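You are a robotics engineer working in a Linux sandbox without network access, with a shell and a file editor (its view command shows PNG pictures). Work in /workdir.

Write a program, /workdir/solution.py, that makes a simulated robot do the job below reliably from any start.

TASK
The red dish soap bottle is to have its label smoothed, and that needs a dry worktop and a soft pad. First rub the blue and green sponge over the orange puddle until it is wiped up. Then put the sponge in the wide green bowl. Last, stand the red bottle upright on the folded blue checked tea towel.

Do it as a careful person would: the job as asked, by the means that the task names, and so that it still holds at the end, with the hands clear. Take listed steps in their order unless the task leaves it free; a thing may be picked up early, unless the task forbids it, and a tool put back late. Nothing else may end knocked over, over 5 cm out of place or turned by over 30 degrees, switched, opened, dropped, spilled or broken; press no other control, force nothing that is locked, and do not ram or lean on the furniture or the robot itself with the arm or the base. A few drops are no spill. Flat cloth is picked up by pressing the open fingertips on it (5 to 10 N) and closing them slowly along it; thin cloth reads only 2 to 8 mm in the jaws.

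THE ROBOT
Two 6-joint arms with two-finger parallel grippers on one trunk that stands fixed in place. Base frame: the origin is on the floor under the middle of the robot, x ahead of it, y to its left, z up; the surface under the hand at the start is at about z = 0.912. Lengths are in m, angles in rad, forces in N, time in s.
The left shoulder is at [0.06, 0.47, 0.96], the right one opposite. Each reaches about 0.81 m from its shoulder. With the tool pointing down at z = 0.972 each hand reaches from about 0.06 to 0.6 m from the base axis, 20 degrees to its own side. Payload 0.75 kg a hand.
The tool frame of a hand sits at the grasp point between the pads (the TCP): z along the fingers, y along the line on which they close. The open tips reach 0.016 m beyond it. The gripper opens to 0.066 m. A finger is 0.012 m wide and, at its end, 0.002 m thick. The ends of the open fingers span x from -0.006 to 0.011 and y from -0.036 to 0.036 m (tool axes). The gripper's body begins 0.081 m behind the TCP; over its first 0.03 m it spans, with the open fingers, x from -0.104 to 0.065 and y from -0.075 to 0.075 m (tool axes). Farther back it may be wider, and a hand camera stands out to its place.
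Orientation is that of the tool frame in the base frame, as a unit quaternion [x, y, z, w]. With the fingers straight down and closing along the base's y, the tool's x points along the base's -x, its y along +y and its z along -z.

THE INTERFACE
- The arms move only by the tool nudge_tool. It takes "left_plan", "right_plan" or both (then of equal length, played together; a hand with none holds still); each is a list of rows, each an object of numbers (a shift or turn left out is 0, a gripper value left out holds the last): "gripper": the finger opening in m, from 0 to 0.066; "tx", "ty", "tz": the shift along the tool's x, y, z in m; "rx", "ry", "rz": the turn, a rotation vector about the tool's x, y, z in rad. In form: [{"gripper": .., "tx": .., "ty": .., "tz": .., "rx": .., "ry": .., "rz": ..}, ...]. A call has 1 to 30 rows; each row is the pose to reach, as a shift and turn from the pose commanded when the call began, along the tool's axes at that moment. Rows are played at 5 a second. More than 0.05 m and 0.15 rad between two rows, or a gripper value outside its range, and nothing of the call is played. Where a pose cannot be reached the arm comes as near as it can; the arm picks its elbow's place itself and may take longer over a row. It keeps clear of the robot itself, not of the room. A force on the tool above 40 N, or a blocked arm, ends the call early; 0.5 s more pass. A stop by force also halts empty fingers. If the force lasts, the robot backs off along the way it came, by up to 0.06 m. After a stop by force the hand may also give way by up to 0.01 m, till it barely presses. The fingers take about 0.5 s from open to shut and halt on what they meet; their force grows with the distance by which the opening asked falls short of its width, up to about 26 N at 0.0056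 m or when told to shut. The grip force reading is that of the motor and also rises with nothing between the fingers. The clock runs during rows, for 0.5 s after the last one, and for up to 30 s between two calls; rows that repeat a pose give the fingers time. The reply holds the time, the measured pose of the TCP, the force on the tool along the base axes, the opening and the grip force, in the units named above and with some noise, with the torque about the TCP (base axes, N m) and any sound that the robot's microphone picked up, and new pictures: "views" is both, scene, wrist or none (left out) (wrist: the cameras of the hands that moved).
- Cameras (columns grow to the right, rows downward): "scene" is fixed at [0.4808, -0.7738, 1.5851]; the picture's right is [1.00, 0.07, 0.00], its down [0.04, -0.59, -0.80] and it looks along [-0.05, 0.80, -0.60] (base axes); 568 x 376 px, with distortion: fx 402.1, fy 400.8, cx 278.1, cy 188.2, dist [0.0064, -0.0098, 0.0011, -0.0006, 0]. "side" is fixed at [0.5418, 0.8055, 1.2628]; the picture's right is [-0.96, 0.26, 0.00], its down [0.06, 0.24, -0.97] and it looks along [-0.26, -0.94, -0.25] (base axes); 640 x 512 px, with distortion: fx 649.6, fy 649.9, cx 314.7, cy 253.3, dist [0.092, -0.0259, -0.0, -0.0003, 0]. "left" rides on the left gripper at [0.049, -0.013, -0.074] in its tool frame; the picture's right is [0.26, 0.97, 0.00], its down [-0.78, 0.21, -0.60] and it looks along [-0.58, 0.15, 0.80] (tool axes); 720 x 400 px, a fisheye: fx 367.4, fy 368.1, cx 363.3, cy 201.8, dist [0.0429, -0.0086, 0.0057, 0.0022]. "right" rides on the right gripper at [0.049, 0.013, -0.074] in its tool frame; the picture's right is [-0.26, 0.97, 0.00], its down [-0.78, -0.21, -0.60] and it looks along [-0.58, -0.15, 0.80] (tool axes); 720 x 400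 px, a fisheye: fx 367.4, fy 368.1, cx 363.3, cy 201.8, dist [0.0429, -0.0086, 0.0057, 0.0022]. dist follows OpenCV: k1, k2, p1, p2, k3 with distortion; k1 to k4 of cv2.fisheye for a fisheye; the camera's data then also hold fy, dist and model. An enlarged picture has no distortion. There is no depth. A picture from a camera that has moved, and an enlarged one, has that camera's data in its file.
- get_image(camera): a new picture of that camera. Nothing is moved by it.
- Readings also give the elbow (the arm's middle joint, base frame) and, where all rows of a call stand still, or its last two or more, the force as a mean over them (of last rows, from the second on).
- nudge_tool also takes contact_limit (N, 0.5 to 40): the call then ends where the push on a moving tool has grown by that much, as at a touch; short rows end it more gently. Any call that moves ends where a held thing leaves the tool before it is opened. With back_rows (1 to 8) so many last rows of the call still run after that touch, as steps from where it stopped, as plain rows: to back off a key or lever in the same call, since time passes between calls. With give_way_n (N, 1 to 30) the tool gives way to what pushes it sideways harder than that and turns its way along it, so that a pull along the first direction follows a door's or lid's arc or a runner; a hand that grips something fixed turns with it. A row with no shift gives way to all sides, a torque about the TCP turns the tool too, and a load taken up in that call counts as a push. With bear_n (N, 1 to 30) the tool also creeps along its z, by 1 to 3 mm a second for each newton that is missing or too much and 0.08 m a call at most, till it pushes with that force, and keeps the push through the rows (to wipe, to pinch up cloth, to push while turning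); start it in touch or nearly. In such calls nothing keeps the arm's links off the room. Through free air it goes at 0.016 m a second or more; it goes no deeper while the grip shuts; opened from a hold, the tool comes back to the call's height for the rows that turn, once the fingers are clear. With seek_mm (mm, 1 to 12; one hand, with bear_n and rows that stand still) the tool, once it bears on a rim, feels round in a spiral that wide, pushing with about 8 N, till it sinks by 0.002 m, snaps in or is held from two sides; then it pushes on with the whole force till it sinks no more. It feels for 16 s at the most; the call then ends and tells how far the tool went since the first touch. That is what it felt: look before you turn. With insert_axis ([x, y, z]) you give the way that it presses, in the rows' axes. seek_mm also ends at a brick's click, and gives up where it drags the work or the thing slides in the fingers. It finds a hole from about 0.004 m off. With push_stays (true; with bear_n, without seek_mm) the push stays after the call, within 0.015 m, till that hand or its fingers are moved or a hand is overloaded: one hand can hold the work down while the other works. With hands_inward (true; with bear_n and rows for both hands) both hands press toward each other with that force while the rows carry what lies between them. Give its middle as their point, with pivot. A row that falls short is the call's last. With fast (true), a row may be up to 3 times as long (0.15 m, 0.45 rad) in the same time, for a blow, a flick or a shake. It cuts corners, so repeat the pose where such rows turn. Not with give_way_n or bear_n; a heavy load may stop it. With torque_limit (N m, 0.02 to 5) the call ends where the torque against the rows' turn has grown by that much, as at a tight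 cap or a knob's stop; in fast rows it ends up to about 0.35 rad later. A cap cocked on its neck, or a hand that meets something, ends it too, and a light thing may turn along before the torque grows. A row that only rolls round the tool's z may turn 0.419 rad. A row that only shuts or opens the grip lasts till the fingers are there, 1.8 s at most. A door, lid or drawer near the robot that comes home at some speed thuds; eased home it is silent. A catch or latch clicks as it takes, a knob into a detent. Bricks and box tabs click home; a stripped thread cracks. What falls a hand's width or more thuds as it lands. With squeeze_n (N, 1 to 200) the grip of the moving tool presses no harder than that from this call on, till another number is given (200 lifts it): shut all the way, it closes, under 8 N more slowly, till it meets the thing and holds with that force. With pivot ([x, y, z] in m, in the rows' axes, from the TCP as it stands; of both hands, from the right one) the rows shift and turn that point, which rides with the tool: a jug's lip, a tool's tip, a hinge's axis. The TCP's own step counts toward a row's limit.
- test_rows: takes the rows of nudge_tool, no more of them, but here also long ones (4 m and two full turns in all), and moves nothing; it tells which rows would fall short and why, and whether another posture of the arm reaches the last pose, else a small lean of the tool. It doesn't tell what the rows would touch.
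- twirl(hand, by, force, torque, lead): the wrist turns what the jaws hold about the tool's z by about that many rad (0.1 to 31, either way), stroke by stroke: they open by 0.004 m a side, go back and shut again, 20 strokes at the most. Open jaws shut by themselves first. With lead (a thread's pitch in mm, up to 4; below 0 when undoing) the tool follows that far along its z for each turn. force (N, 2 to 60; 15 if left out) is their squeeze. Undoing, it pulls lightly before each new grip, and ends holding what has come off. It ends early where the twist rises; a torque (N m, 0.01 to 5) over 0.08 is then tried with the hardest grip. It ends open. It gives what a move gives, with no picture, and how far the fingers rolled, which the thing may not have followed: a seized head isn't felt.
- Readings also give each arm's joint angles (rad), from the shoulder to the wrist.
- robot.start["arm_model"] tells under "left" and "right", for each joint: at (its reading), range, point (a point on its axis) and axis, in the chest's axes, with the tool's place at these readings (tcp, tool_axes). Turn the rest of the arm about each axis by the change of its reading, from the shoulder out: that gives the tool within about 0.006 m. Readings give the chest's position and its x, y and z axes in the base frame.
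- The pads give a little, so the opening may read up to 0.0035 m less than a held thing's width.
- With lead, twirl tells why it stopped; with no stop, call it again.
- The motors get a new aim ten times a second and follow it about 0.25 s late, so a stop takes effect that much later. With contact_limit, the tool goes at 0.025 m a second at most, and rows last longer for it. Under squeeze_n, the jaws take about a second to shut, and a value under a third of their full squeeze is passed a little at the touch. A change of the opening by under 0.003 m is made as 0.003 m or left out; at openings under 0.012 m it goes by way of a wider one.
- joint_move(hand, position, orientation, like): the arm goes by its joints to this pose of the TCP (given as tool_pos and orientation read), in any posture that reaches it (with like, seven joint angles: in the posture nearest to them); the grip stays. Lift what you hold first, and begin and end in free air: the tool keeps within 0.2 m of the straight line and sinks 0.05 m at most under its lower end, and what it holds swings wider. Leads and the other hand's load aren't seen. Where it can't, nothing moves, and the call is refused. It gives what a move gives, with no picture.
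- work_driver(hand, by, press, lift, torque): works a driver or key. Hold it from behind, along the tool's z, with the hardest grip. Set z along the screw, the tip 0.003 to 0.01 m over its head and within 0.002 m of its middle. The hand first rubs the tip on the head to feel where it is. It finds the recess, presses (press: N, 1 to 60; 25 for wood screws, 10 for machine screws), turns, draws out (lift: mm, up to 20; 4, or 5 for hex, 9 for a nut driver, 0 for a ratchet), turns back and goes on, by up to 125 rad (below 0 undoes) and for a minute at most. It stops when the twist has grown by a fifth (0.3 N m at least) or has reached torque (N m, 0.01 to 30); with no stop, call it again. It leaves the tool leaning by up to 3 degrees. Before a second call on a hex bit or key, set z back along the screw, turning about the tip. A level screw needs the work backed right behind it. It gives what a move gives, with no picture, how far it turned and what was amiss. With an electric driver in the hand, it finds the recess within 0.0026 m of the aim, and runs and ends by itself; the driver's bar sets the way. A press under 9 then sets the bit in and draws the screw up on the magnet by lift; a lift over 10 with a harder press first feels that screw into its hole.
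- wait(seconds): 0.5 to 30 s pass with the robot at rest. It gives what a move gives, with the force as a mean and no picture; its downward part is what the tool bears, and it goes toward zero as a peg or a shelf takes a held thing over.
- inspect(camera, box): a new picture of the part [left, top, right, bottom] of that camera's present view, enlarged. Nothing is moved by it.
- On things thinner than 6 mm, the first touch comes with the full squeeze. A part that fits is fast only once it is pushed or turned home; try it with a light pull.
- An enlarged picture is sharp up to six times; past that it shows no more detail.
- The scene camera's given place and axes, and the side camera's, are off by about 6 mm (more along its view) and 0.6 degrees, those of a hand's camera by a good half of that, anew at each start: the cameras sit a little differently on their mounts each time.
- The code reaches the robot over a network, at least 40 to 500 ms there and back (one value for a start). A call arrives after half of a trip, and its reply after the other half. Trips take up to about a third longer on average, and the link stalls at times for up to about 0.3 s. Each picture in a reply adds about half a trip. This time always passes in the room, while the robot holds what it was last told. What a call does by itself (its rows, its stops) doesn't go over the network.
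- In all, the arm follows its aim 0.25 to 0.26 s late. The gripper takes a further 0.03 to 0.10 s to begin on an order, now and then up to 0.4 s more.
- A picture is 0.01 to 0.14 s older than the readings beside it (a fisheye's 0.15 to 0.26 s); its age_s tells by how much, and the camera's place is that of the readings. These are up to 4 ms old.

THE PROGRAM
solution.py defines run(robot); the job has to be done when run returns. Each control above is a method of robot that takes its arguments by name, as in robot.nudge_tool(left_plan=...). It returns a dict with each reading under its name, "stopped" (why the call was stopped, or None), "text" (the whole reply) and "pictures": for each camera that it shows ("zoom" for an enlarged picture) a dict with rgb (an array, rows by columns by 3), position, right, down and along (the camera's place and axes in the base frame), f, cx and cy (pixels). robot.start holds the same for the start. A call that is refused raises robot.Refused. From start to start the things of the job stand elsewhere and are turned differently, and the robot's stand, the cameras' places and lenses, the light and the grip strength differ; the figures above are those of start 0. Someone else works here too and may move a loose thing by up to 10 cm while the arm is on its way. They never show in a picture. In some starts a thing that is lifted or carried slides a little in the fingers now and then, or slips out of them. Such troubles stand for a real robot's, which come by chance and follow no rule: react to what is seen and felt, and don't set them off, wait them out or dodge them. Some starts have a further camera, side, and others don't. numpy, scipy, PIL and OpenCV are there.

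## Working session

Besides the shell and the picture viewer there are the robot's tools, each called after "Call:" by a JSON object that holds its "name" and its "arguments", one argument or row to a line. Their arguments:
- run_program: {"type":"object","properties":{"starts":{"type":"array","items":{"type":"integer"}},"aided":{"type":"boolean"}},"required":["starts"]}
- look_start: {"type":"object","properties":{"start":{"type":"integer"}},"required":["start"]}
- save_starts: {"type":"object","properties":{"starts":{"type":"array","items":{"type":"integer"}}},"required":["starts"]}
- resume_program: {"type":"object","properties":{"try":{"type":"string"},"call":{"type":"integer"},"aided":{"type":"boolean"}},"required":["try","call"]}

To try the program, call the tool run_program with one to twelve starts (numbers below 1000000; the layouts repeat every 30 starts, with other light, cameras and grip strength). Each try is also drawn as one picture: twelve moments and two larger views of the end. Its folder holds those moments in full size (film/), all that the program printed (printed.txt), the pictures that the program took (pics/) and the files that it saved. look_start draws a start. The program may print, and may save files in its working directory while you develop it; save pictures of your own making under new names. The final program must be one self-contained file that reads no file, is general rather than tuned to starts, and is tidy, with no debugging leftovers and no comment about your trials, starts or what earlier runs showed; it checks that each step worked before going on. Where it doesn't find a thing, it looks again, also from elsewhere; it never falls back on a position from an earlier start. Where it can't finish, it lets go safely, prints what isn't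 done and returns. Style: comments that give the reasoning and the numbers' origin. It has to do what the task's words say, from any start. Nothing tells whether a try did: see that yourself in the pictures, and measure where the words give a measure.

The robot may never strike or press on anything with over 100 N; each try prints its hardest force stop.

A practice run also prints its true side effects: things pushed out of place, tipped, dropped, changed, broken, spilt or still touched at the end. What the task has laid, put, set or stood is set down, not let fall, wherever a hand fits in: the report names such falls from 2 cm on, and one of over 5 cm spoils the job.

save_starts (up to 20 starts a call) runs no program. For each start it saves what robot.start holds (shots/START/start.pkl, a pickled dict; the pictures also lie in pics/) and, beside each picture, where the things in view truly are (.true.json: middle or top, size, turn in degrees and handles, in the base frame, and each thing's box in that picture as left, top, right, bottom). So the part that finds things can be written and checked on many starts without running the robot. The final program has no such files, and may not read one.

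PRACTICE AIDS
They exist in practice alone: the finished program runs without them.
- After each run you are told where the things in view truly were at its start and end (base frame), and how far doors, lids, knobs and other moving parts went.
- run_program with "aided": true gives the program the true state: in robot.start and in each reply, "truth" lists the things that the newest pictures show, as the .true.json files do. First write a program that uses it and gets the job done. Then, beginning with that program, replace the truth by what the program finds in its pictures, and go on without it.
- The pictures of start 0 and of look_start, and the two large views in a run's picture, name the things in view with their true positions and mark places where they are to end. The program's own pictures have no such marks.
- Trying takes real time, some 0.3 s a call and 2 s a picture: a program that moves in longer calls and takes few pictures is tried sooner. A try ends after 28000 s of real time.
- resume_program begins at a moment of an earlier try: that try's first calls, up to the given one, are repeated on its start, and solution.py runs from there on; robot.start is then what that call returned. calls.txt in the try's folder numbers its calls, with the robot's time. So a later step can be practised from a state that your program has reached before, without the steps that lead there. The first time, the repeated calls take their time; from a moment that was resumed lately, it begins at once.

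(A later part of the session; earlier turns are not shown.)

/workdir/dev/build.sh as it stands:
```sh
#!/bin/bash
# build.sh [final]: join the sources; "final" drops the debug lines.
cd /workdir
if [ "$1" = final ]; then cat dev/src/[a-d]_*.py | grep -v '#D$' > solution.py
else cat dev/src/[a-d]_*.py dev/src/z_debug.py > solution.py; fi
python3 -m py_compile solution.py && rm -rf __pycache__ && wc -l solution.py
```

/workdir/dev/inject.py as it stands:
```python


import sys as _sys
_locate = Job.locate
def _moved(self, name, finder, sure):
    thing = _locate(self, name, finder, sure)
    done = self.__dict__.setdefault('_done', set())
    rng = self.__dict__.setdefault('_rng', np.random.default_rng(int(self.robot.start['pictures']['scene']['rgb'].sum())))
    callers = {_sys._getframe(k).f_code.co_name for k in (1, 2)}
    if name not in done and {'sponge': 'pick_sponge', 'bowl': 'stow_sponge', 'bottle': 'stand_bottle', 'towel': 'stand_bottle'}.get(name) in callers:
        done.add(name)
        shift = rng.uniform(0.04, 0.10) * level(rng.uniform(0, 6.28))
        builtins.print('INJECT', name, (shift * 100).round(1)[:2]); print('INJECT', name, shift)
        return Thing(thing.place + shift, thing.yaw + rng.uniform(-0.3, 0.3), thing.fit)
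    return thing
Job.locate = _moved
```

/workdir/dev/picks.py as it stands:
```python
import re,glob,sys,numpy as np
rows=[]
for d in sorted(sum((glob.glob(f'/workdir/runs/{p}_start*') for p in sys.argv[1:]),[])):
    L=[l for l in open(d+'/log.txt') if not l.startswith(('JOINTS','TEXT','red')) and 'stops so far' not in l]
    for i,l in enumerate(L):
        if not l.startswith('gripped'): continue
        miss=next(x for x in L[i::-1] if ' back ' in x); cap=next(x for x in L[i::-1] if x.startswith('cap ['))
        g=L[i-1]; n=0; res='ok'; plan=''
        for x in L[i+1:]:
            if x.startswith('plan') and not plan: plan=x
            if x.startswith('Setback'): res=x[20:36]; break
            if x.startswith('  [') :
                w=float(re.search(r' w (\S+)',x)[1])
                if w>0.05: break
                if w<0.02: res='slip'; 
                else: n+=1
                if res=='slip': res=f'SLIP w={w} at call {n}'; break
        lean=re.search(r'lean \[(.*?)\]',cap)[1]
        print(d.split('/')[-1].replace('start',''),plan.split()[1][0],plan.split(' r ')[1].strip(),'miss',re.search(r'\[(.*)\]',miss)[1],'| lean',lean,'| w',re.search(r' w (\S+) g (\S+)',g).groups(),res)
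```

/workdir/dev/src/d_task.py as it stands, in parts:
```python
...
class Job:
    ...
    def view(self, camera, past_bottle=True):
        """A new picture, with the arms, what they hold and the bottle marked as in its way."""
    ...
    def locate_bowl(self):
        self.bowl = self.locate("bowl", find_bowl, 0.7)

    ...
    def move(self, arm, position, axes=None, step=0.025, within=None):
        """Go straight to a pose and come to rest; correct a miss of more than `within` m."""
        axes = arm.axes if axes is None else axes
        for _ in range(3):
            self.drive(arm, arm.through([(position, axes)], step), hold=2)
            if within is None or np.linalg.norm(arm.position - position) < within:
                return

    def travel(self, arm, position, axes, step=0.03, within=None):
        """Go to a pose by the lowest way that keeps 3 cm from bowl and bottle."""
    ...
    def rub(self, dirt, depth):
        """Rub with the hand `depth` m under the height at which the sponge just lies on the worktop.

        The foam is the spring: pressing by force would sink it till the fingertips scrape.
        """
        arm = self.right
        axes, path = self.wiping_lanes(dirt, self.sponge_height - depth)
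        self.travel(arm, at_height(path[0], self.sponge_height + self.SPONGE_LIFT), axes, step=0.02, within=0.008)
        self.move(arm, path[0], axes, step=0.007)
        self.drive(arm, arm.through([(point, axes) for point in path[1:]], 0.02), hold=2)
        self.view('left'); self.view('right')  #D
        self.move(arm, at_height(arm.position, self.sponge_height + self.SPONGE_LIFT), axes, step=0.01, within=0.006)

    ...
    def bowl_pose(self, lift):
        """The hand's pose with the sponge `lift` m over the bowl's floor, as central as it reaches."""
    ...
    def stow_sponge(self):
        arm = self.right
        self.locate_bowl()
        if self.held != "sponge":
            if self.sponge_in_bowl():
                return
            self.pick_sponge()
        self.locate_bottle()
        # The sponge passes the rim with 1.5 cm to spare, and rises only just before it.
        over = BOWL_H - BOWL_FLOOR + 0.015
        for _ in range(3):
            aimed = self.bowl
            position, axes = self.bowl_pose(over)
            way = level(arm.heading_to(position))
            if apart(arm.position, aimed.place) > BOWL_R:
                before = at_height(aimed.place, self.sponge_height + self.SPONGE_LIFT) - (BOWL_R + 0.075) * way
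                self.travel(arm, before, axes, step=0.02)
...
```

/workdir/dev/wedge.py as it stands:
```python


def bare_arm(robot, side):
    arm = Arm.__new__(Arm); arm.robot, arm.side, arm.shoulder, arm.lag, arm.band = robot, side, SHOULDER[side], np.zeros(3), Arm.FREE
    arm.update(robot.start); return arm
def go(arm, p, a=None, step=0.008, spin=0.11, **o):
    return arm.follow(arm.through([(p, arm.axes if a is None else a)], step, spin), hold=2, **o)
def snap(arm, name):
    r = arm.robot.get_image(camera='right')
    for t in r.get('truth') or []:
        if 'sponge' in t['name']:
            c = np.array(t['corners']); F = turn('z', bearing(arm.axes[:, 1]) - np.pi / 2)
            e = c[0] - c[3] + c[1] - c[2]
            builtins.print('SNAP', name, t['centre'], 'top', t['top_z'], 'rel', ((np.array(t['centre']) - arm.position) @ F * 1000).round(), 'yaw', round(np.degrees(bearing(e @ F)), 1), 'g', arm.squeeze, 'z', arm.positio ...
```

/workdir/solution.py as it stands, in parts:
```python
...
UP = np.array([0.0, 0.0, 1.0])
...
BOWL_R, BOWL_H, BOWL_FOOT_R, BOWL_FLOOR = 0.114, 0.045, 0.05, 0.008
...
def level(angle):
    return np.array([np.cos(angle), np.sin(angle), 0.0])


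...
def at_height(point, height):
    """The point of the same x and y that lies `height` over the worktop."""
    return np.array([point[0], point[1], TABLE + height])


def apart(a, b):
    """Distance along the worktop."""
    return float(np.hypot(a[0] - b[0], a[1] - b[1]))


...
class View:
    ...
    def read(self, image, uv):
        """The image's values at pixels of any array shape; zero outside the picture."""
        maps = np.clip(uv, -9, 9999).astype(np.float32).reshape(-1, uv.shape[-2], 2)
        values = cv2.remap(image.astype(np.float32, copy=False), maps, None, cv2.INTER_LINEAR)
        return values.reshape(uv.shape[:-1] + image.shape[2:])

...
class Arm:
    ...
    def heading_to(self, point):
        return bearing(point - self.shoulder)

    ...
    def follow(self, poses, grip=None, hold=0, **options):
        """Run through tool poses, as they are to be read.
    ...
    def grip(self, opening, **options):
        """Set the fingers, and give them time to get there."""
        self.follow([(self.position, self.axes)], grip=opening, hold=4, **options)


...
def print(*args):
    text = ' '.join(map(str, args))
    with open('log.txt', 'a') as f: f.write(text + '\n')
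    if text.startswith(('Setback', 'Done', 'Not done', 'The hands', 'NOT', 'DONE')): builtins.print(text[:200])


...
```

Call:
{"name": "run_program", "arguments": {
  "starts": [600,601,602,603,604,605,607,608,609,610],
  "aided": true
}}

```text
start 600: the program ran to its end; ended at 183 s after 109 calls; force stops 0; side effects: pasta bowl was pushed out of place; picture: runs/034_start600/film.png
truly, at the start (base frame, m): block sponge middle [0.28, -0.316, 0.928]; pasta bowl middle [0.55, -0.2, 0.934], turned -90.0 degrees; dish soap squeeze bottle middle [0.483, 0.019, 1.024], turned -1.0 degrees; tea towel middle [0.418, 0.25, 0.915], its own corners [[0.293, 0.092, 0.913], [0.298, 0.093, 0.915], [0.297, 0.1, 0.916], [0.297, 0.105, 0.918]], 26% lying open
truly, at the end (base frame, m): block sponge middle [0.63, -0.197, 0.939]; pasta bowl middle [0.624, -0.202, 0.934], turned -57.0 degrees; dish soap squeeze bottle middle [0.429, 0.248, 1.027], turned 15.0 degrees; tea towel middle [0.418, 0.25, 0.915], its own corners [[0.293, 0.092, 0.913], [0.298, 0.093, 0.915], [0.297, 0.1, 0.916], [0.297, 0.105, 0.918]], 26% lying open; dishwasher program dial middle [0.235, -0.395, 0.795], turned to 0.0 degrees (shut 0.0, open 240.0); tumbler middle [0.39, -0.54, 0.958], turned -90.0 degrees
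truly, parts that move: top left unit drawer slides from 0 (shut) to 600 (open) mm: 0 at the start, 0 to 0 on the way, 0 at the end; second left unit drawer slides from 0 (shut) to 600 (open) mm: 0 at the start, 0 to 0 on the way, 0 at the end; dial turns from 0 (shut) to 355 (open) degrees: 0 at the start, 0 to 0 on the way, 0 at the end; dishwasher program dial turns from 0 (shut) to 240 (open) degrees: 0 at the start, 0 to 0 on the way, 0 at the end
INJECT sponge [ 2.4 -8.5]
INJECT bowl [ 9.9 -0.3]
INJECT bottle [-4.7 -5.8]
INJECT towel [-6.3 -5.3]
Setback: the bottle isn't where it was.
Done: the puddle is wiped up, the sponge is in the bowl, and the bottle stands on the towel.

start 601: the program ran to its end; ended at 211 s after 134 calls; force stops 0; side effects: none; picture: runs/034_start601/film.png
truly, at the start (base frame, m): block sponge middle [0.333, -0.234, 0.928]; pasta bowl middle [0.6, -0.2, 0.934], turned -90.0 degrees; dish soap squeeze bottle middle [0.492, 0.023, 1.024], turned 85.0 degrees; tea towel middle [0.468, 0.25, 0.915], its own corners [[0.343, 0.092, 0.913], [0.348, 0.093, 0.915], [0.347, 0.1, 0.916], [0.347, 0.105, 0.918]], 26% lying open; dishwasher program dial middle [0.285, -0.395, 0.795], turned to 0.0 degrees (shut 0.0, open 240.0); tumbler middle [0.44, -0.54, 0.958], turned -90.0 degrees
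truly, at the end (base frame, m): block sponge middle [0.601, -0.195, 0.938]; pasta bowl middle [0.6, -0.2, 0.934], turned -90.0 degrees; dish soap squeeze bottle middle [0.469, 0.241, 1.027], turned 100.0 degrees; tea towel middle [0.468, 0.25, 0.915], its own corners [[0.343, 0.092, 0.913], [0.348, 0.093, 0.915], [0.347, 0.1, 0.916], [0.347, 0.105, 0.918]], 26% lying open; dishwasher program dial middle [0.285, -0.395, 0.795], turned to 0.0 degrees (shut 0.0, open 240.0); tumbler middle [0.44, -0.54, 0.958], turned -90.0 degrees
truly, parts that move: dishwasher program dial turns from 0 (shut) to 240 (open) degrees: 0 at the start, 0 to 0 on the way, 0 at the end; top left unit drawer slides from 0 (shut) to 600 (open) mm: 0 at the start, 0 to 0 on the way, 0 at the end; second left unit drawer slides from 0 (shut) to 600 (open) mm: 0 at the start, 0 to 0 on the way, 0 at the end; dial turns from 0 (shut) to 355 (open) degrees: 0 at the start, 0 to 0 on the way, 0 at the end
INJECT sponge [-1.7 -5. ]
INJECT bowl [0.  4.6]
INJECT bottle [4.6 8.1]
INJECT towel [2.4 6.4]
Setback: the bottle isn't where it was.
Done: the puddle is wiped up, the sponge is in the bowl, and the bottle stands on the towel.

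start 602: the program ran to its end; ended at 285 s after 183 calls; force stops 0; side effects: none; picture: runs/034_start602/film.png
truly, at the start (base frame, m): block sponge middle [0.303, -0.248, 0.928]; pasta bowl middle [0.55, -0.15, 0.934], turned -90.0 degrees; dish soap squeeze bottle middle [0.526, 0.047, 1.024], turned -71.0 degrees; tea towel middle [0.418, 0.3, 0.915], its own corners [[0.293, 0.142, 0.913], [0.298, 0.143, 0.915], [0.297, 0.15, 0.916], [0.297, 0.155, 0.918]], 26% lying open; dishwasher program dial middle [0.235, -0.345, 0.795], turned to 0.0 degrees (shut 0.0, open 240.0); tumbler middle [0.39, -0.49, 0.958], turned -90.0 degrees
truly, at the end (base frame, m): block sponge middle [0.548, -0.152, 0.937]; pasta bowl middle [0.55, -0.15, 0.934], turned -90.0 degrees; dish soap squeeze bottle middle [0.411, 0.295, 1.028], turned -59.0 degrees; tea towel middle [0.418, 0.3, 0.915], its own corners [[0.293, 0.142, 0.913], [0.298, 0.143, 0.915], [0.297, 0.15, 0.916], [0.297, 0.155, 0.918]], 26% lying open; tumbler middle [0.39, -0.49, 0.958], turned -90.0 degrees; dishwasher program dial middle [0.235, -0.345, 0.795], turned to 0.0 degrees (shut 0.0, open 240.0)
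truly, parts that move: dishwasher program dial turns from 0 (shut) to 240 (open) degrees: 0 at the start, 0 to 0 on the way, 0 at the end; top left unit drawer slides from 0 (shut) to 600 (open) mm: 0 at the start, 0 to 0 on the way, 0 at the end; dishwasher power button slides from 0 (shut) to 2 (open) mm: -0 at the start, -0 to -0 on the way, -0 at the end; dishwasher start button slides from 0 (shut) to 2 (open) mm: -0 at the start, -0 to -0 on the way, -0 at the end; second left unit drawer slides from 0 (shut) to 600 (open) mm: 0 at the start, 0 to 0 on the way, 0 at the end; dial turns from 0 (shut) to 355 (open) degrees: 0 at the start, 0 to 0 on the way, 0 at the end
INJECT sponge [-5.6  4. ]
INJECT bowl [-5.3  3.5]
INJECT bottle [4.6 0.2]
INJECT towel [-3.6 -2.6]
Setback: the bottle slipped out of the fingers.
Setback: the bottle has slid in the fingers.
Setback: the bottle slipped out of the fingers.
Setback: the bottle slipped out of the fingers.
Done: the puddle is wiped up, the sponge is in the bowl, and the bottle stands on the towel.

start 603: the program ran to its end; ended at 259 s after 173 calls; force stops 0; side effects: none; picture: runs/034_start603/film.png
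truly, at the start (base frame, m): block sponge middle [0.467, -0.315, 0.928]; pasta bowl middle [0.65, -0.25, 0.934], turned -90.0 degrees; dish soap squeeze bottle middle [0.63, -0.084, 1.024], turned -2.0 degrees; tea towel middle [0.518, 0.2, 0.915], its own corners [[0.393, 0.042, 0.913], [0.398, 0.043, 0.915], [0.397, 0.05, 0.916], [0.397, 0.055, 0.918]], 26% lying open; dishwasher program dial middle [0.335, -0.445, 0.795], turned to 0.0 degrees (shut 0.0, open 240.0)
truly, at the end (base frame, m): block sponge middle [0.649, -0.249, 0.936]; pasta bowl middle [0.65, -0.25, 0.934], turned -90.0 degrees; dish soap squeeze bottle middle [0.531, 0.194, 1.027], turned 25.0 degrees; tea towel middle [0.518, 0.2, 0.915], its own corners [[0.393, 0.042, 0.913], [0.398, 0.043, 0.915], [0.397, 0.05, 0.916], [0.397, 0.055, 0.918]], 26% lying open; dishwasher program dial middle [0.335, -0.445, 0.795], turned to 0.0 degrees (shut 0.0, open 240.0); tumbler middle [0.49, -0.59, 0.958], turned -90.0 degrees
truly, parts that move: dishwasher program dial turns from 0 (shut) to 240 (open) degrees: 0 at the start, 0 to 0 on the way, 0 at the end; top left unit drawer slides from 0 (shut) to 600 (open) mm: 0 at the start, 0 to 0 on the way, 0 at the end; dial turns from 0 (shut) to 355 (open) degrees: 0 at the start, 0 to 0 on the way, 0 at the end; second left unit drawer slides from 0 (shut) to 600 (open) mm: 0 at the start, 0 to 0 on the way, 0 at the end
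INJECT sponge [ 7.1 -5.6]
Setback: the sponge isn't where it was.
INJECT bowl [-5.2  0.8]
INJECT bottle [-8.7  3.8]
INJECT towel [-6.5  2.9]
Setback: the bottle isn't where it was.
Setback: the bottle has slid in the fingers.
Done: the puddle is wiped up, the sponge is in the bowl, and the bottle stands on the towel.

start 604: the program ran to its end; ended at 300 s after 168 calls; force stops 0; side effects: none; picture: runs/034_start604/film.png
truly, at the start (base frame, m): block sponge middle [0.339, -0.168, 0.928]; pasta bowl middle [0.6, -0.2, 0.934], turned -90.0 degrees; dish soap squeeze bottle middle [0.563, -0.024, 1.024], turned 101.0 degrees; tea towel middle [0.468, 0.25, 0.915], its own corners [[0.343, 0.092, 0.913], [0.348, 0.093, 0.915], [0.347, 0.1, 0.916], [0.347, 0.105, 0.918]], 26% lying open; dishwasher program dial middle [0.285, -0.395, 0.795], turned to 0.0 degrees (shut 0.0, open 240.0); tumbler middle [0.44, -0.54, 0.958], turned -90.0 degrees
truly, at the end (base frame, m): block sponge middle [0.604, -0.197, 0.938]; pasta bowl middle [0.6, -0.2, 0.934], turned -90.0 degrees; dish soap squeeze bottle middle [0.467, 0.252, 1.027], turned 119.0 degrees; tea towel middle [0.468, 0.25, 0.915], its own corners [[0.343, 0.092, 0.913], [0.348, 0.093, 0.915], [0.347, 0.1, 0.916], [0.347, 0.105, 0.918]], 26% lying open; dishwasher program dial middle [0.285, -0.395, 0.795], turned to 0.0 degrees (shut 0.0, open 240.0); tumbler middle [0.44, -0.54, 0.958], turned -90.0 degrees
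truly, parts that move: dishwasher program dial turns from 0 (shut) to 240 (open) degrees: 0 at the start, 0 to 0 on the way, 0 at the end; top left unit drawer slides from 0 (shut) to 600 (open) mm: 0 at the start, 0 to 0 on the way, 0 at the end; dishwasher power button slides from 0 (shut) to 2 (open) mm: -0 at the start, -0 to -0 on the way, -0 at the end; second left unit drawer slides from 0 (shut) to 600 (open) mm: 0 at the start, 0 to 0 on the way, 0 at the end; dial turns from 0 (shut) to 355 (open) degrees: 0 at the start, 0 to 0 on the way, 0 at the end
INJECT sponge [-4.   6.6]
INJECT bowl [-5.6  0.4]
INJECT bottle [-0.8  7.6]
INJECT towel [ 1.3 -5. ]
Setback: the bottle isn't where it was.
Setback: the bottle has slid in the fingers.
Done: the puddle is wiped up, the sponge is in the bowl, and the bottle stands on the towel.

start 605: the program ran to its end; ended at 162 s after 114 calls; force stops 0; side effects: none; picture: runs/034_start605/film.png
truly, at the start (base frame, m): block sponge middle [0.332, -0.26, 0.928]; pasta bowl middle [0.55, -0.15, 0.934], turned -90.0 degrees; dish soap squeeze bottle middle [0.467, 0.081, 1.024], turned -121.0 degrees; tea towel middle [0.418, 0.3, 0.915], its own corners [[0.293, 0.142, 0.913], [0.298, 0.143, 0.915], [0.297, 0.15, 0.916], [0.297, 0.155, 0.918]], 26% lying open; dishwasher power button middle [0.244, -0.285, 0.789], slid to -0.0 (shut 0.0, open 0.002); tumbler middle [0.39, -0.49, 0.958], turned -90.0 degrees
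truly, at the end (base frame, m): block sponge middle [0.548, -0.148, 0.937]; pasta bowl middle [0.55, -0.15, 0.934], turned -90.0 degrees; dish soap squeeze bottle middle [0.418, 0.293, 1.027], turned -103.0 degrees; tea towel middle [0.418, 0.3, 0.915], its own corners [[0.293, 0.142, 0.913], [0.298, 0.143, 0.915], [0.297, 0.15, 0.916], [0.297, 0.155, 0.918]], 26% lying open; dishwasher power button middle [0.244, -0.285, 0.789], slid to -0.0 (shut 0.0, open 0.002); tumbler middle [0.39, -0.49, 0.958], turned -90.0 degrees; dishwasher program dial middle [0.235, -0.345, 0.795], turned to 0.0 degrees (shut 0.0, open 240.0)
truly, parts that move: dishwasher power button slides from 0 (shut) to 2 (open) mm: -0 at the start, -0 to -0 on the way, -0 at the end; dishwasher program dial turns from 0 (shut) to 240 (open) degrees: 0 at the start, 0 to 0 on the way, 0 at the end; top left unit drawer slides from 0 (shut) to 600 (open) mm: 0 at the start, 0 to 0 on the way, 0 at the end; dishwasher start button slides from 0 (shut) to 2 (open) mm: -0 at the start, -0 to -0 on the way, -0 at the end; second left unit drawer slides from 0 (shut) to 600 (open) mm: 0 at the start, 0 to 0 on the way, 0 at the end; dial turns from 0 (shut) to 355 (open) degrees: 0 at the start, 0 to 0 on the way, 0 at the end
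INJECT sponge [-2.5 -5.2]
INJECT bowl [ 3.2 -4.1]
INJECT bottle [4.1 6.3]
INJECT towel [ 6.8 -2.9]
Setback: the bottle isn't where it was.
Done: the puddle is wiped up, the sponge is in the bowl, and the bottle stands on the towel.

start 607: the program ran to its end; ended at 200 s after 140 calls; force stops 0; side effects: none; picture: runs/034_start607/film.png
truly, at the start (base frame, m): block sponge middle [0.364, -0.32, 0.928]; pasta bowl middle [0.65, -0.25, 0.934], turned -90.0 degrees; dish soap squeeze bottle middle [0.588, -0.03, 1.024], turned 148.0 degrees; tea towel middle [0.518, 0.2, 0.915], its own corners [[0.393, 0.042, 0.913], [0.398, 0.043, 0.915], [0.397, 0.05, 0.916], [0.397, 0.055, 0.918]], 26% lying open; dishwasher program dial middle [0.335, -0.445, 0.795], turned to 0.0 degrees (shut 0.0, open 240.0)
truly, at the end (base frame, m): block sponge middle [0.694, -0.254, 0.938]; pasta bowl middle [0.69, -0.259, 0.934], turned -83.0 degrees; dish soap squeeze bottle middle [0.52, 0.194, 1.027], turned 170.0 degrees; tea towel middle [0.518, 0.2, 0.915], its own corners [[0.393, 0.042, 0.913], [0.398, 0.043, 0.915], [0.397, 0.05, 0.916], [0.398, 0.055, 0.918]], 26% lying open; dishwasher program dial middle [0.335, -0.445, 0.795], turned to 0.0 degrees (shut 0.0, open 240.0); tumbler middle [0.49, -0.59, 0.958], turned -90.0 degrees
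truly, parts that move: dishwasher program dial turns from 0 (shut) to 240 (open) degrees: 0 at the start, 0 to 0 on the way, 0 at the end; top left unit drawer slides from 0 (shut) to 600 (open) mm: 0 at the start, 0 to 0 on the way, 0 at the end; dishwasher power button slides from 0 (shut) to 2 (open) mm: -0 at the start, -0 to -0 on the way, -0 at the end; dishwasher start button slides from 0 (shut) to 2 (open) mm: -0 at the start, -0 to -0 on the way, -0 at the end; second left unit drawer slides from 0 (shut) to 600 (open) mm: 0 at the start, 0 to 0 on the way, 0 at the end; dial turns from 0 (shut) to 355 (open) degrees: 0 at the start, 0 to 0 on the way, 0 at the end
INJECT sponge [-4.7 -2.2]
INJECT bowl [4.4 6.4]
INJECT bottle [4.5 4.7]
INJECT towel [ 5.7 -5.6]
Setback: the bottle isn't where it was.
Done: the puddle is wiped up, the sponge is in the bowl, and the bottle stands on the towel.

start 608: the program ran to its end; ended at 208 s after 138 calls; force stops 0; side effects: none; picture: runs/034_start608/film.png
truly, at the start (base frame, m): block sponge middle [0.406, -0.136, 0.928]; pasta bowl middle [0.65, -0.15, 0.934], turned -90.0 degrees; dish soap squeeze bottle middle [0.58, 0.028, 1.024], turned 16.0 degrees; tea towel middle [0.518, 0.3, 0.915], its own corners [[0.393, 0.142, 0.913], [0.398, 0.143, 0.915], [0.397, 0.15, 0.916], [0.397, 0.155, 0.918]], 26% lying open; dishwasher program dial middle [0.335, -0.345, 0.795], turned to 0.0 degrees (shut 0.0, open 240.0)
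truly, at the end (base frame, m): block sponge middle [0.663, -0.155, 0.942]; pasta bowl middle [0.65, -0.15, 0.934], turned -90.0 degrees; dish soap squeeze bottle middle [0.534, 0.303, 1.027], turned 39.0 degrees; tea towel middle [0.518, 0.3, 0.915], its own corners [[0.393, 0.142, 0.913], [0.398, 0.143, 0.915], [0.397, 0.15, 0.916], [0.397, 0.155, 0.918]], 26% lying open; dishwasher program dial middle [0.335, -0.345, 0.795], turned to 0.0 degrees (shut 0.0, open 240.0); tumbler middle [0.49, -0.49, 0.958], turned -90.0 degrees
truly, parts that move: dishwasher program dial turns from 0 (shut) to 240 (open) degrees: 0 at the start, 0 to 0 on the way, 0 at the end; top left unit drawer slides from 0 (shut) to 600 (open) mm: 0 at the start, 0 to 0 on the way, 0 at the end; second left unit drawer slides from 0 (shut) to 600 (open) mm: 0 at the start, 0 to 0 on the way, 0 at the end; dial turns from 0 (shut) to 355 (open) degrees: 0 at the start, 0 to 0 on the way, 0 at the end
INJECT sponge [ 4.3 -1.3]
INJECT bowl [-4.6  3.1]
INJECT bottle [-1.3  4.9]
INJECT towel [5.2 6.8]
Setback: the bottle isn't where it was.
Done: the puddle is wiped up, the sponge is in the bowl, and the bottle stands on the towel.

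start 609: the program ran to its end; ended at 172 s after 111 calls; force stops 0; side effects: none; picture: runs/034_start609/film.png
truly, at the start (base frame, m): block sponge middle [0.306, -0.244, 0.928]; pasta bowl middle [0.6, -0.15, 0.934], turned -90.0 degrees; dish soap squeeze bottle middle [0.531, 0.086, 1.024], turned -10.0 degrees; tea towel middle [0.468, 0.3, 0.915], its own corners [[0.343, 0.142, 0.913], [0.348, 0.143, 0.915], [0.347, 0.15, 0.916], [0.347, 0.155, 0.918]], 26% lying open; dishwasher program dial middle [0.285, -0.345, 0.795], turned to 0.0 degrees (shut 0.0, open 240.0)
truly, at the end (base frame, m): block sponge middle [0.602, -0.153, 0.937]; pasta bowl middle [0.6, -0.15, 0.934], turned -90.0 degrees; dish soap squeeze bottle middle [0.48, 0.294, 1.027], turned 6.0 degrees; tea towel middle [0.468, 0.3, 0.915], its own corners [[0.343, 0.142, 0.913], [0.348, 0.143, 0.915], [0.347, 0.15, 0.916], [0.347, 0.155, 0.918]], 26% lying open; dishwasher program dial middle [0.285, -0.345, 0.795], turned to 0.0 degrees (shut 0.0, open 240.0); tumbler middle [0.44, -0.49, 0.958], turned -90.0 degrees
truly, parts that move: dishwasher program dial turns from 0 (shut) to 240 (open) degrees: 0 at the start, 0 to 0 on the way, 0 at the end; top left unit drawer slides from 0 (shut) to 600 (open) mm: 0 at the start, 0 to 0 on the way, 0 at the end; dishwasher power button slides from 0 (shut) to 2 (open) mm: -0 at the start, -0 to -0 on the way, -0 at the end; dishwasher start button slides from 0 (shut) to 2 (open) mm: -0 at the start, -0 to -0 on the way, -0 at the end; second left unit drawer slides from 0 (shut) to 600 (open) mm: 0 at the start, 0 to 0 on the way, 0 at the end; dial turns from 0 (shut) to 355 (open) degrees: 0 at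 the start, 0 to 0 on the way, 0 at the end
INJECT sponge [-7.6 -0.5]
INJECT bowl [-2.8  3.7]
INJECT bottle [-5. -5.]
INJECT towel [3.3 6.6]
Done: the puddle is wiped up, the sponge is in the bowl, and the bottle stands on the towel.

start 610: the program ran to its end; ended at 263 s after 143 calls; force stops 0; side effects: none; picture: runs/034_start610/film.png
truly, at the start (base frame, m): block sponge middle [0.377, -0.235, 0.928]; pasta bowl middle [0.65, -0.2, 0.934], turned -90.0 degrees; dish soap squeeze bottle middle [0.601, 0.043, 1.024], turned -174.0 degrees; tea towel middle [0.518, 0.25, 0.915], its own corners [[0.393, 0.092, 0.913], [0.398, 0.093, 0.915], [0.397, 0.1, 0.916], [0.397, 0.105, 0.918]], 26% lying open; dishwasher program dial middle [0.335, -0.395, 0.795], turned to 0.0 degrees (shut 0.0, open 240.0); tumbler middle [0.49, -0.54, 0.958], turned -90.0 degrees
truly, at the end (base frame, m): block sponge middle [0.695, -0.204, 0.939]; pasta bowl middle [0.687, -0.203, 0.934], turned -73.0 degrees; dish soap squeeze bottle middle [0.522, 0.245, 1.027], turned -151.0 degrees; tea towel middle [0.518, 0.25, 0.915], its own corners [[0.393, 0.092, 0.913], [0.398, 0.093, 0.915], [0.397, 0.1, 0.916], [0.398, 0.105, 0.918]], 26% lying open; dishwasher program dial middle [0.335, -0.395, 0.795], turned to 0.0 degrees (shut 0.0, open 240.0); tumbler middle [0.49, -0.54, 0.958], turned -90.0 degrees
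truly, parts that move: dishwasher program dial turns from 0 (shut) to 240 (open) degrees: 0 at the start, 0 to 0 on the way, 0 at the end; top left unit drawer slides from 0 (shut) to 600 (open) mm: 0 at the start, 0 to 0 on the way, 0 at the end; second left unit drawer slides from 0 (shut) to 600 (open) mm: 0 at the start, 0 to 0 on the way, 0 at the end; dial turns from 0 (shut) to 355 (open) degrees: 0 at the start, 0 to 0 on the way, 0 at the end
INJECT sponge [-6.3  2.9]
Setback: the sponge isn't where it was.
INJECT bowl [4.1 2.9]
INJECT bottle [ 0.8 -8.2]
INJECT towel [-5.4 -6.6]
Setback: the bottle isn't where it was.
Done: the puddle is wiped up, the sponge is in the bowl, and the bottle stands on the towel.
```

```bash
cd /workdir && python3 - <<'E'
p='dev/src/d_task.py'; s=open(p).read()
old=s[s.index("        # The sponge passes the rim with 1.5 cm to spare"):s.index("        self.view('right')  #D\n        self.move(arm, *self.bowl_pose(0.02)")]
new='''        # With 1.5 cm to spare over the rim, the sponge clears the bowl even if that is moved meanwhile.
        over = BOWL_H + 0.015
        self.move(arm, at_height(arm.position, self.sponge_height + over), step=0.012, within=0.006)
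        for _ in range(3):
            aimed = self.bowl
            position, axes = self.bowl_pose(over - BOWL_FLOOR)
            self.travel(arm, position - 0.04 * level(arm.heading_to(position)), axes, step=0.015)
            self.locate_bowl()
            if apart(aimed.place, self.bowl.place) < 0.015:
                break
'''
open(p,'w').write(s.replace(old,new))
E
python3 dev/picks.py 034 | grep '^034_60[234]'
cat > dev/slipx.py <<'E'
def bsnap(arm, name):
    r = arm.robot.get_image(camera='scene')
    for t in r.get('truth') or []:
        if 'soap' in t['name']: builtins.print(name, t['centre'], t['tilt'], t['foot_top_z'], 'hand', arm.position, arm.opening, arm.squeeze)
def run(robot):
    arm = bare_arm(robot, 'right'); arm.lag = np.array([0.002, 0.011, -0.0085])
    go(arm, arm.position + DEEP * arm.axes[:, 2] - LOW * UP)
    arm.grip(0.0); bsnap(arm, 'grip'); arm.robot.get_image(camera=arm.side)
    arm.band = arm.LADEN
    arm.follow([(arm.position, arm.axes)], hold=1)
    p, a = arm.position, arm.axes
    why = go(arm, p + 0.028 * UP, a, step=0.007); bsnap(arm, f'up {why[0]}')
E
dev/build.sh && cat dev/wedge.py dev/slipx.py >> solution.py && echo "DEEP, LOW = 0.012, 0.003" >> solution.py
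```

```text
034_602 l 0.673 -> 0.388 miss -2.  -0.7 -1.3 | lean -0.5  1.3 | w ('0.0265', '25.4') SLIP w=0.0 at call 3
034_602 l 0.600 -> 0.405 miss -1.2 -0.7 -0.3 | lean -0.6  0.8 | w ('0.0266', '25.1') SLIP w=0.0141 at call 1
034_602 l 0.598 -> 0.405 miss  1.3 -1.   0.3 | lean 0.  1.1 | w ('0.0268', '25.1') SLIP w=0.0 at call 1
034_602 l 0.595 -> 0.405 miss -1.2 -0.1 -0.8 | lean -0.4  0.9 | w ('0.0265', '25.2') ok
034_603 r 0.694 -> 0.723 miss -1.   0.7 -0.6 | lean  0.6 -2.2 | w ('0.0266', '33.2') SLIP w=0.0121 at call 2
034_603 r 0.688 -> 0.724 miss -1.6  0.5 -0.9 | lean  1.6 -2.  | w ('0.0264', '32.8') ok
034_603 l 0.549 -> 0.530 miss -0.3 -0.4 -0.8 | lean -0.7 -2.8 | w ('0.0266', '32.6') ok
034_604 r 0.671 -> 0.671 miss -1.7 -0.4 -0.4 | lean -0.2  0.3 | w ('0.0266', '27.7') ok
034_604 l 0.637 -> 0.463 miss -1.6  0.  -0.2 | lean  0.4 -0.1 | w ('0.0266', '27.7') SLIP w=0.0139 at call 1
034_604 l 0.633 -> 0.463 miss  1.5 -0.1 -0.7 | lean 0.3 0.1 | w ('0.0266', '27.8') ok
1531 solution.py
```

Call:
{"name": "resume_program", "arguments": {
  "try": "032_start544",
  "call": 71,
  "aided": true
}}

```text
start 544: the program ran to its end; ended at 115 s after 7 calls; force stops 0; side effects: spare soap is still touched; picture: runs/035_start544/film.png
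truly, at the start (base frame, m): block sponge middle [0.339, -0.168, 0.928]; pasta bowl middle [0.6, -0.2, 0.934], turned -90.0 degrees; dish soap squeeze bottle middle [0.563, -0.024, 1.024], turned 101.0 degrees; tea towel middle [0.468, 0.25, 0.915], its own corners [[0.343, 0.092, 0.913], [0.348, 0.093, 0.915], [0.347, 0.1, 0.916], [0.347, 0.105, 0.918]], 26% lying open; dishwasher program dial middle [0.285, -0.395, 0.795], turned to 0.0 degrees (shut 0.0, open 240.0); tumbler middle [0.44, -0.54, 0.958], turned -90.0 degrees
truly, at the end (base frame, m): block sponge middle [0.597, -0.197, 0.937]; pasta bowl middle [0.6, -0.2, 0.934], turned -90.0 degrees; dish soap squeeze bottle middle [0.565, -0.027, 1.025], turned 100.0 degrees; tea towel middle [0.468, 0.25, 0.915], its own corners [[0.343, 0.092, 0.913], [0.348, 0.093, 0.915], [0.347, 0.1, 0.916], [0.347, 0.105, 0.918]], 26% lying open; colander middle [0.79, 0.08, 0.974], turned -80.0 degrees; measuring jug middle [0.84, -0.22, 0.984], turned -60.0 degrees; top left unit drawer middle [0.556, 0.17, 0.776], slid to 0.0 (shut 0.0, open 0.6)
truly, parts that move: dishwasher program dial turns from 0 (shut) to 240 (open) degrees: 0 at the start, 0 to 0 on the way, 0 at the end; top left unit drawer slides from 0 (shut) to 600 (open) mm: 0 at the start, 0 to 0 on the way, 0 at the end; second left unit drawer slides from 0 (shut) to 600 (open) mm: 0 at the start, 0 to 0 on the way, 0 at the end; dial turns from 0 (shut) to 355 (open) degrees: 0 at the start, 0 to 0 on the way, 0 at the end
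grip [0.564, -0.025, 1.025] 0 [0.912, 1.137] hand [ 0.5901 -0.0286  1.1092] 0.0238 33.1
up None [0.565, -0.027, 1.025] 0 [0.912, 1.137] hand [ 0.5894 -0.0296  1.1421] 0.0109 32.8
```

```bash
cd /workdir && sed -i 's/^        builtins.print(.INJECT/        if name == "bowl": shift = rng.uniform(0.06, 0.10) * level(rng.uniform(-0.6, 1.2))\n&/' dev/inject.py && dev/build.sh && cat dev/inject.py >> solution.py && python3 -m py_compile solution.py; rm -rf __pycache__; sed -n '/def stow_sponge/,/The bottle ---/p' dev/src/d_task.py
```

```text
1531 solution.py
    def stow_sponge(self):
        arm = self.right
        self.locate_bowl()
        if self.held != "sponge":
            if self.sponge_in_bowl():
                return
            self.pick_sponge()
        self.locate_bottle()
        # With 1.5 cm to spare over the rim, the sponge clears the bowl even if that is moved meanwhile.
        over = BOWL_H + 0.015
        self.move(arm, at_height(arm.position, self.sponge_height + over), step=0.012, within=0.006)
        for _ in range(3):
            aimed = self.bowl
            position, axes = self.bowl_pose(over - BOWL_FLOOR)
            self.travel(arm, position - 0.04 * level(arm.heading_to(position)), axes, step=0.015)
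            self.locate_bowl()
            if apart(aimed.place, self.bowl.place) < 0.015:
                break
        self.view('right')  #D
        self.move(arm, *self.bowl_pose(0.02), step=0.012, within=0.008)
        self.view('right')  #D
        self.put_down_sponge(BOWL_FLOOR)
        self.stand_back(arm)
        self.locate_bowl()
        if not self.sponge_in_bowl():
            raise Setback("the sponge isn't in the bowl")

    # ----- The bottle --------------------------------------------------------------------------
```

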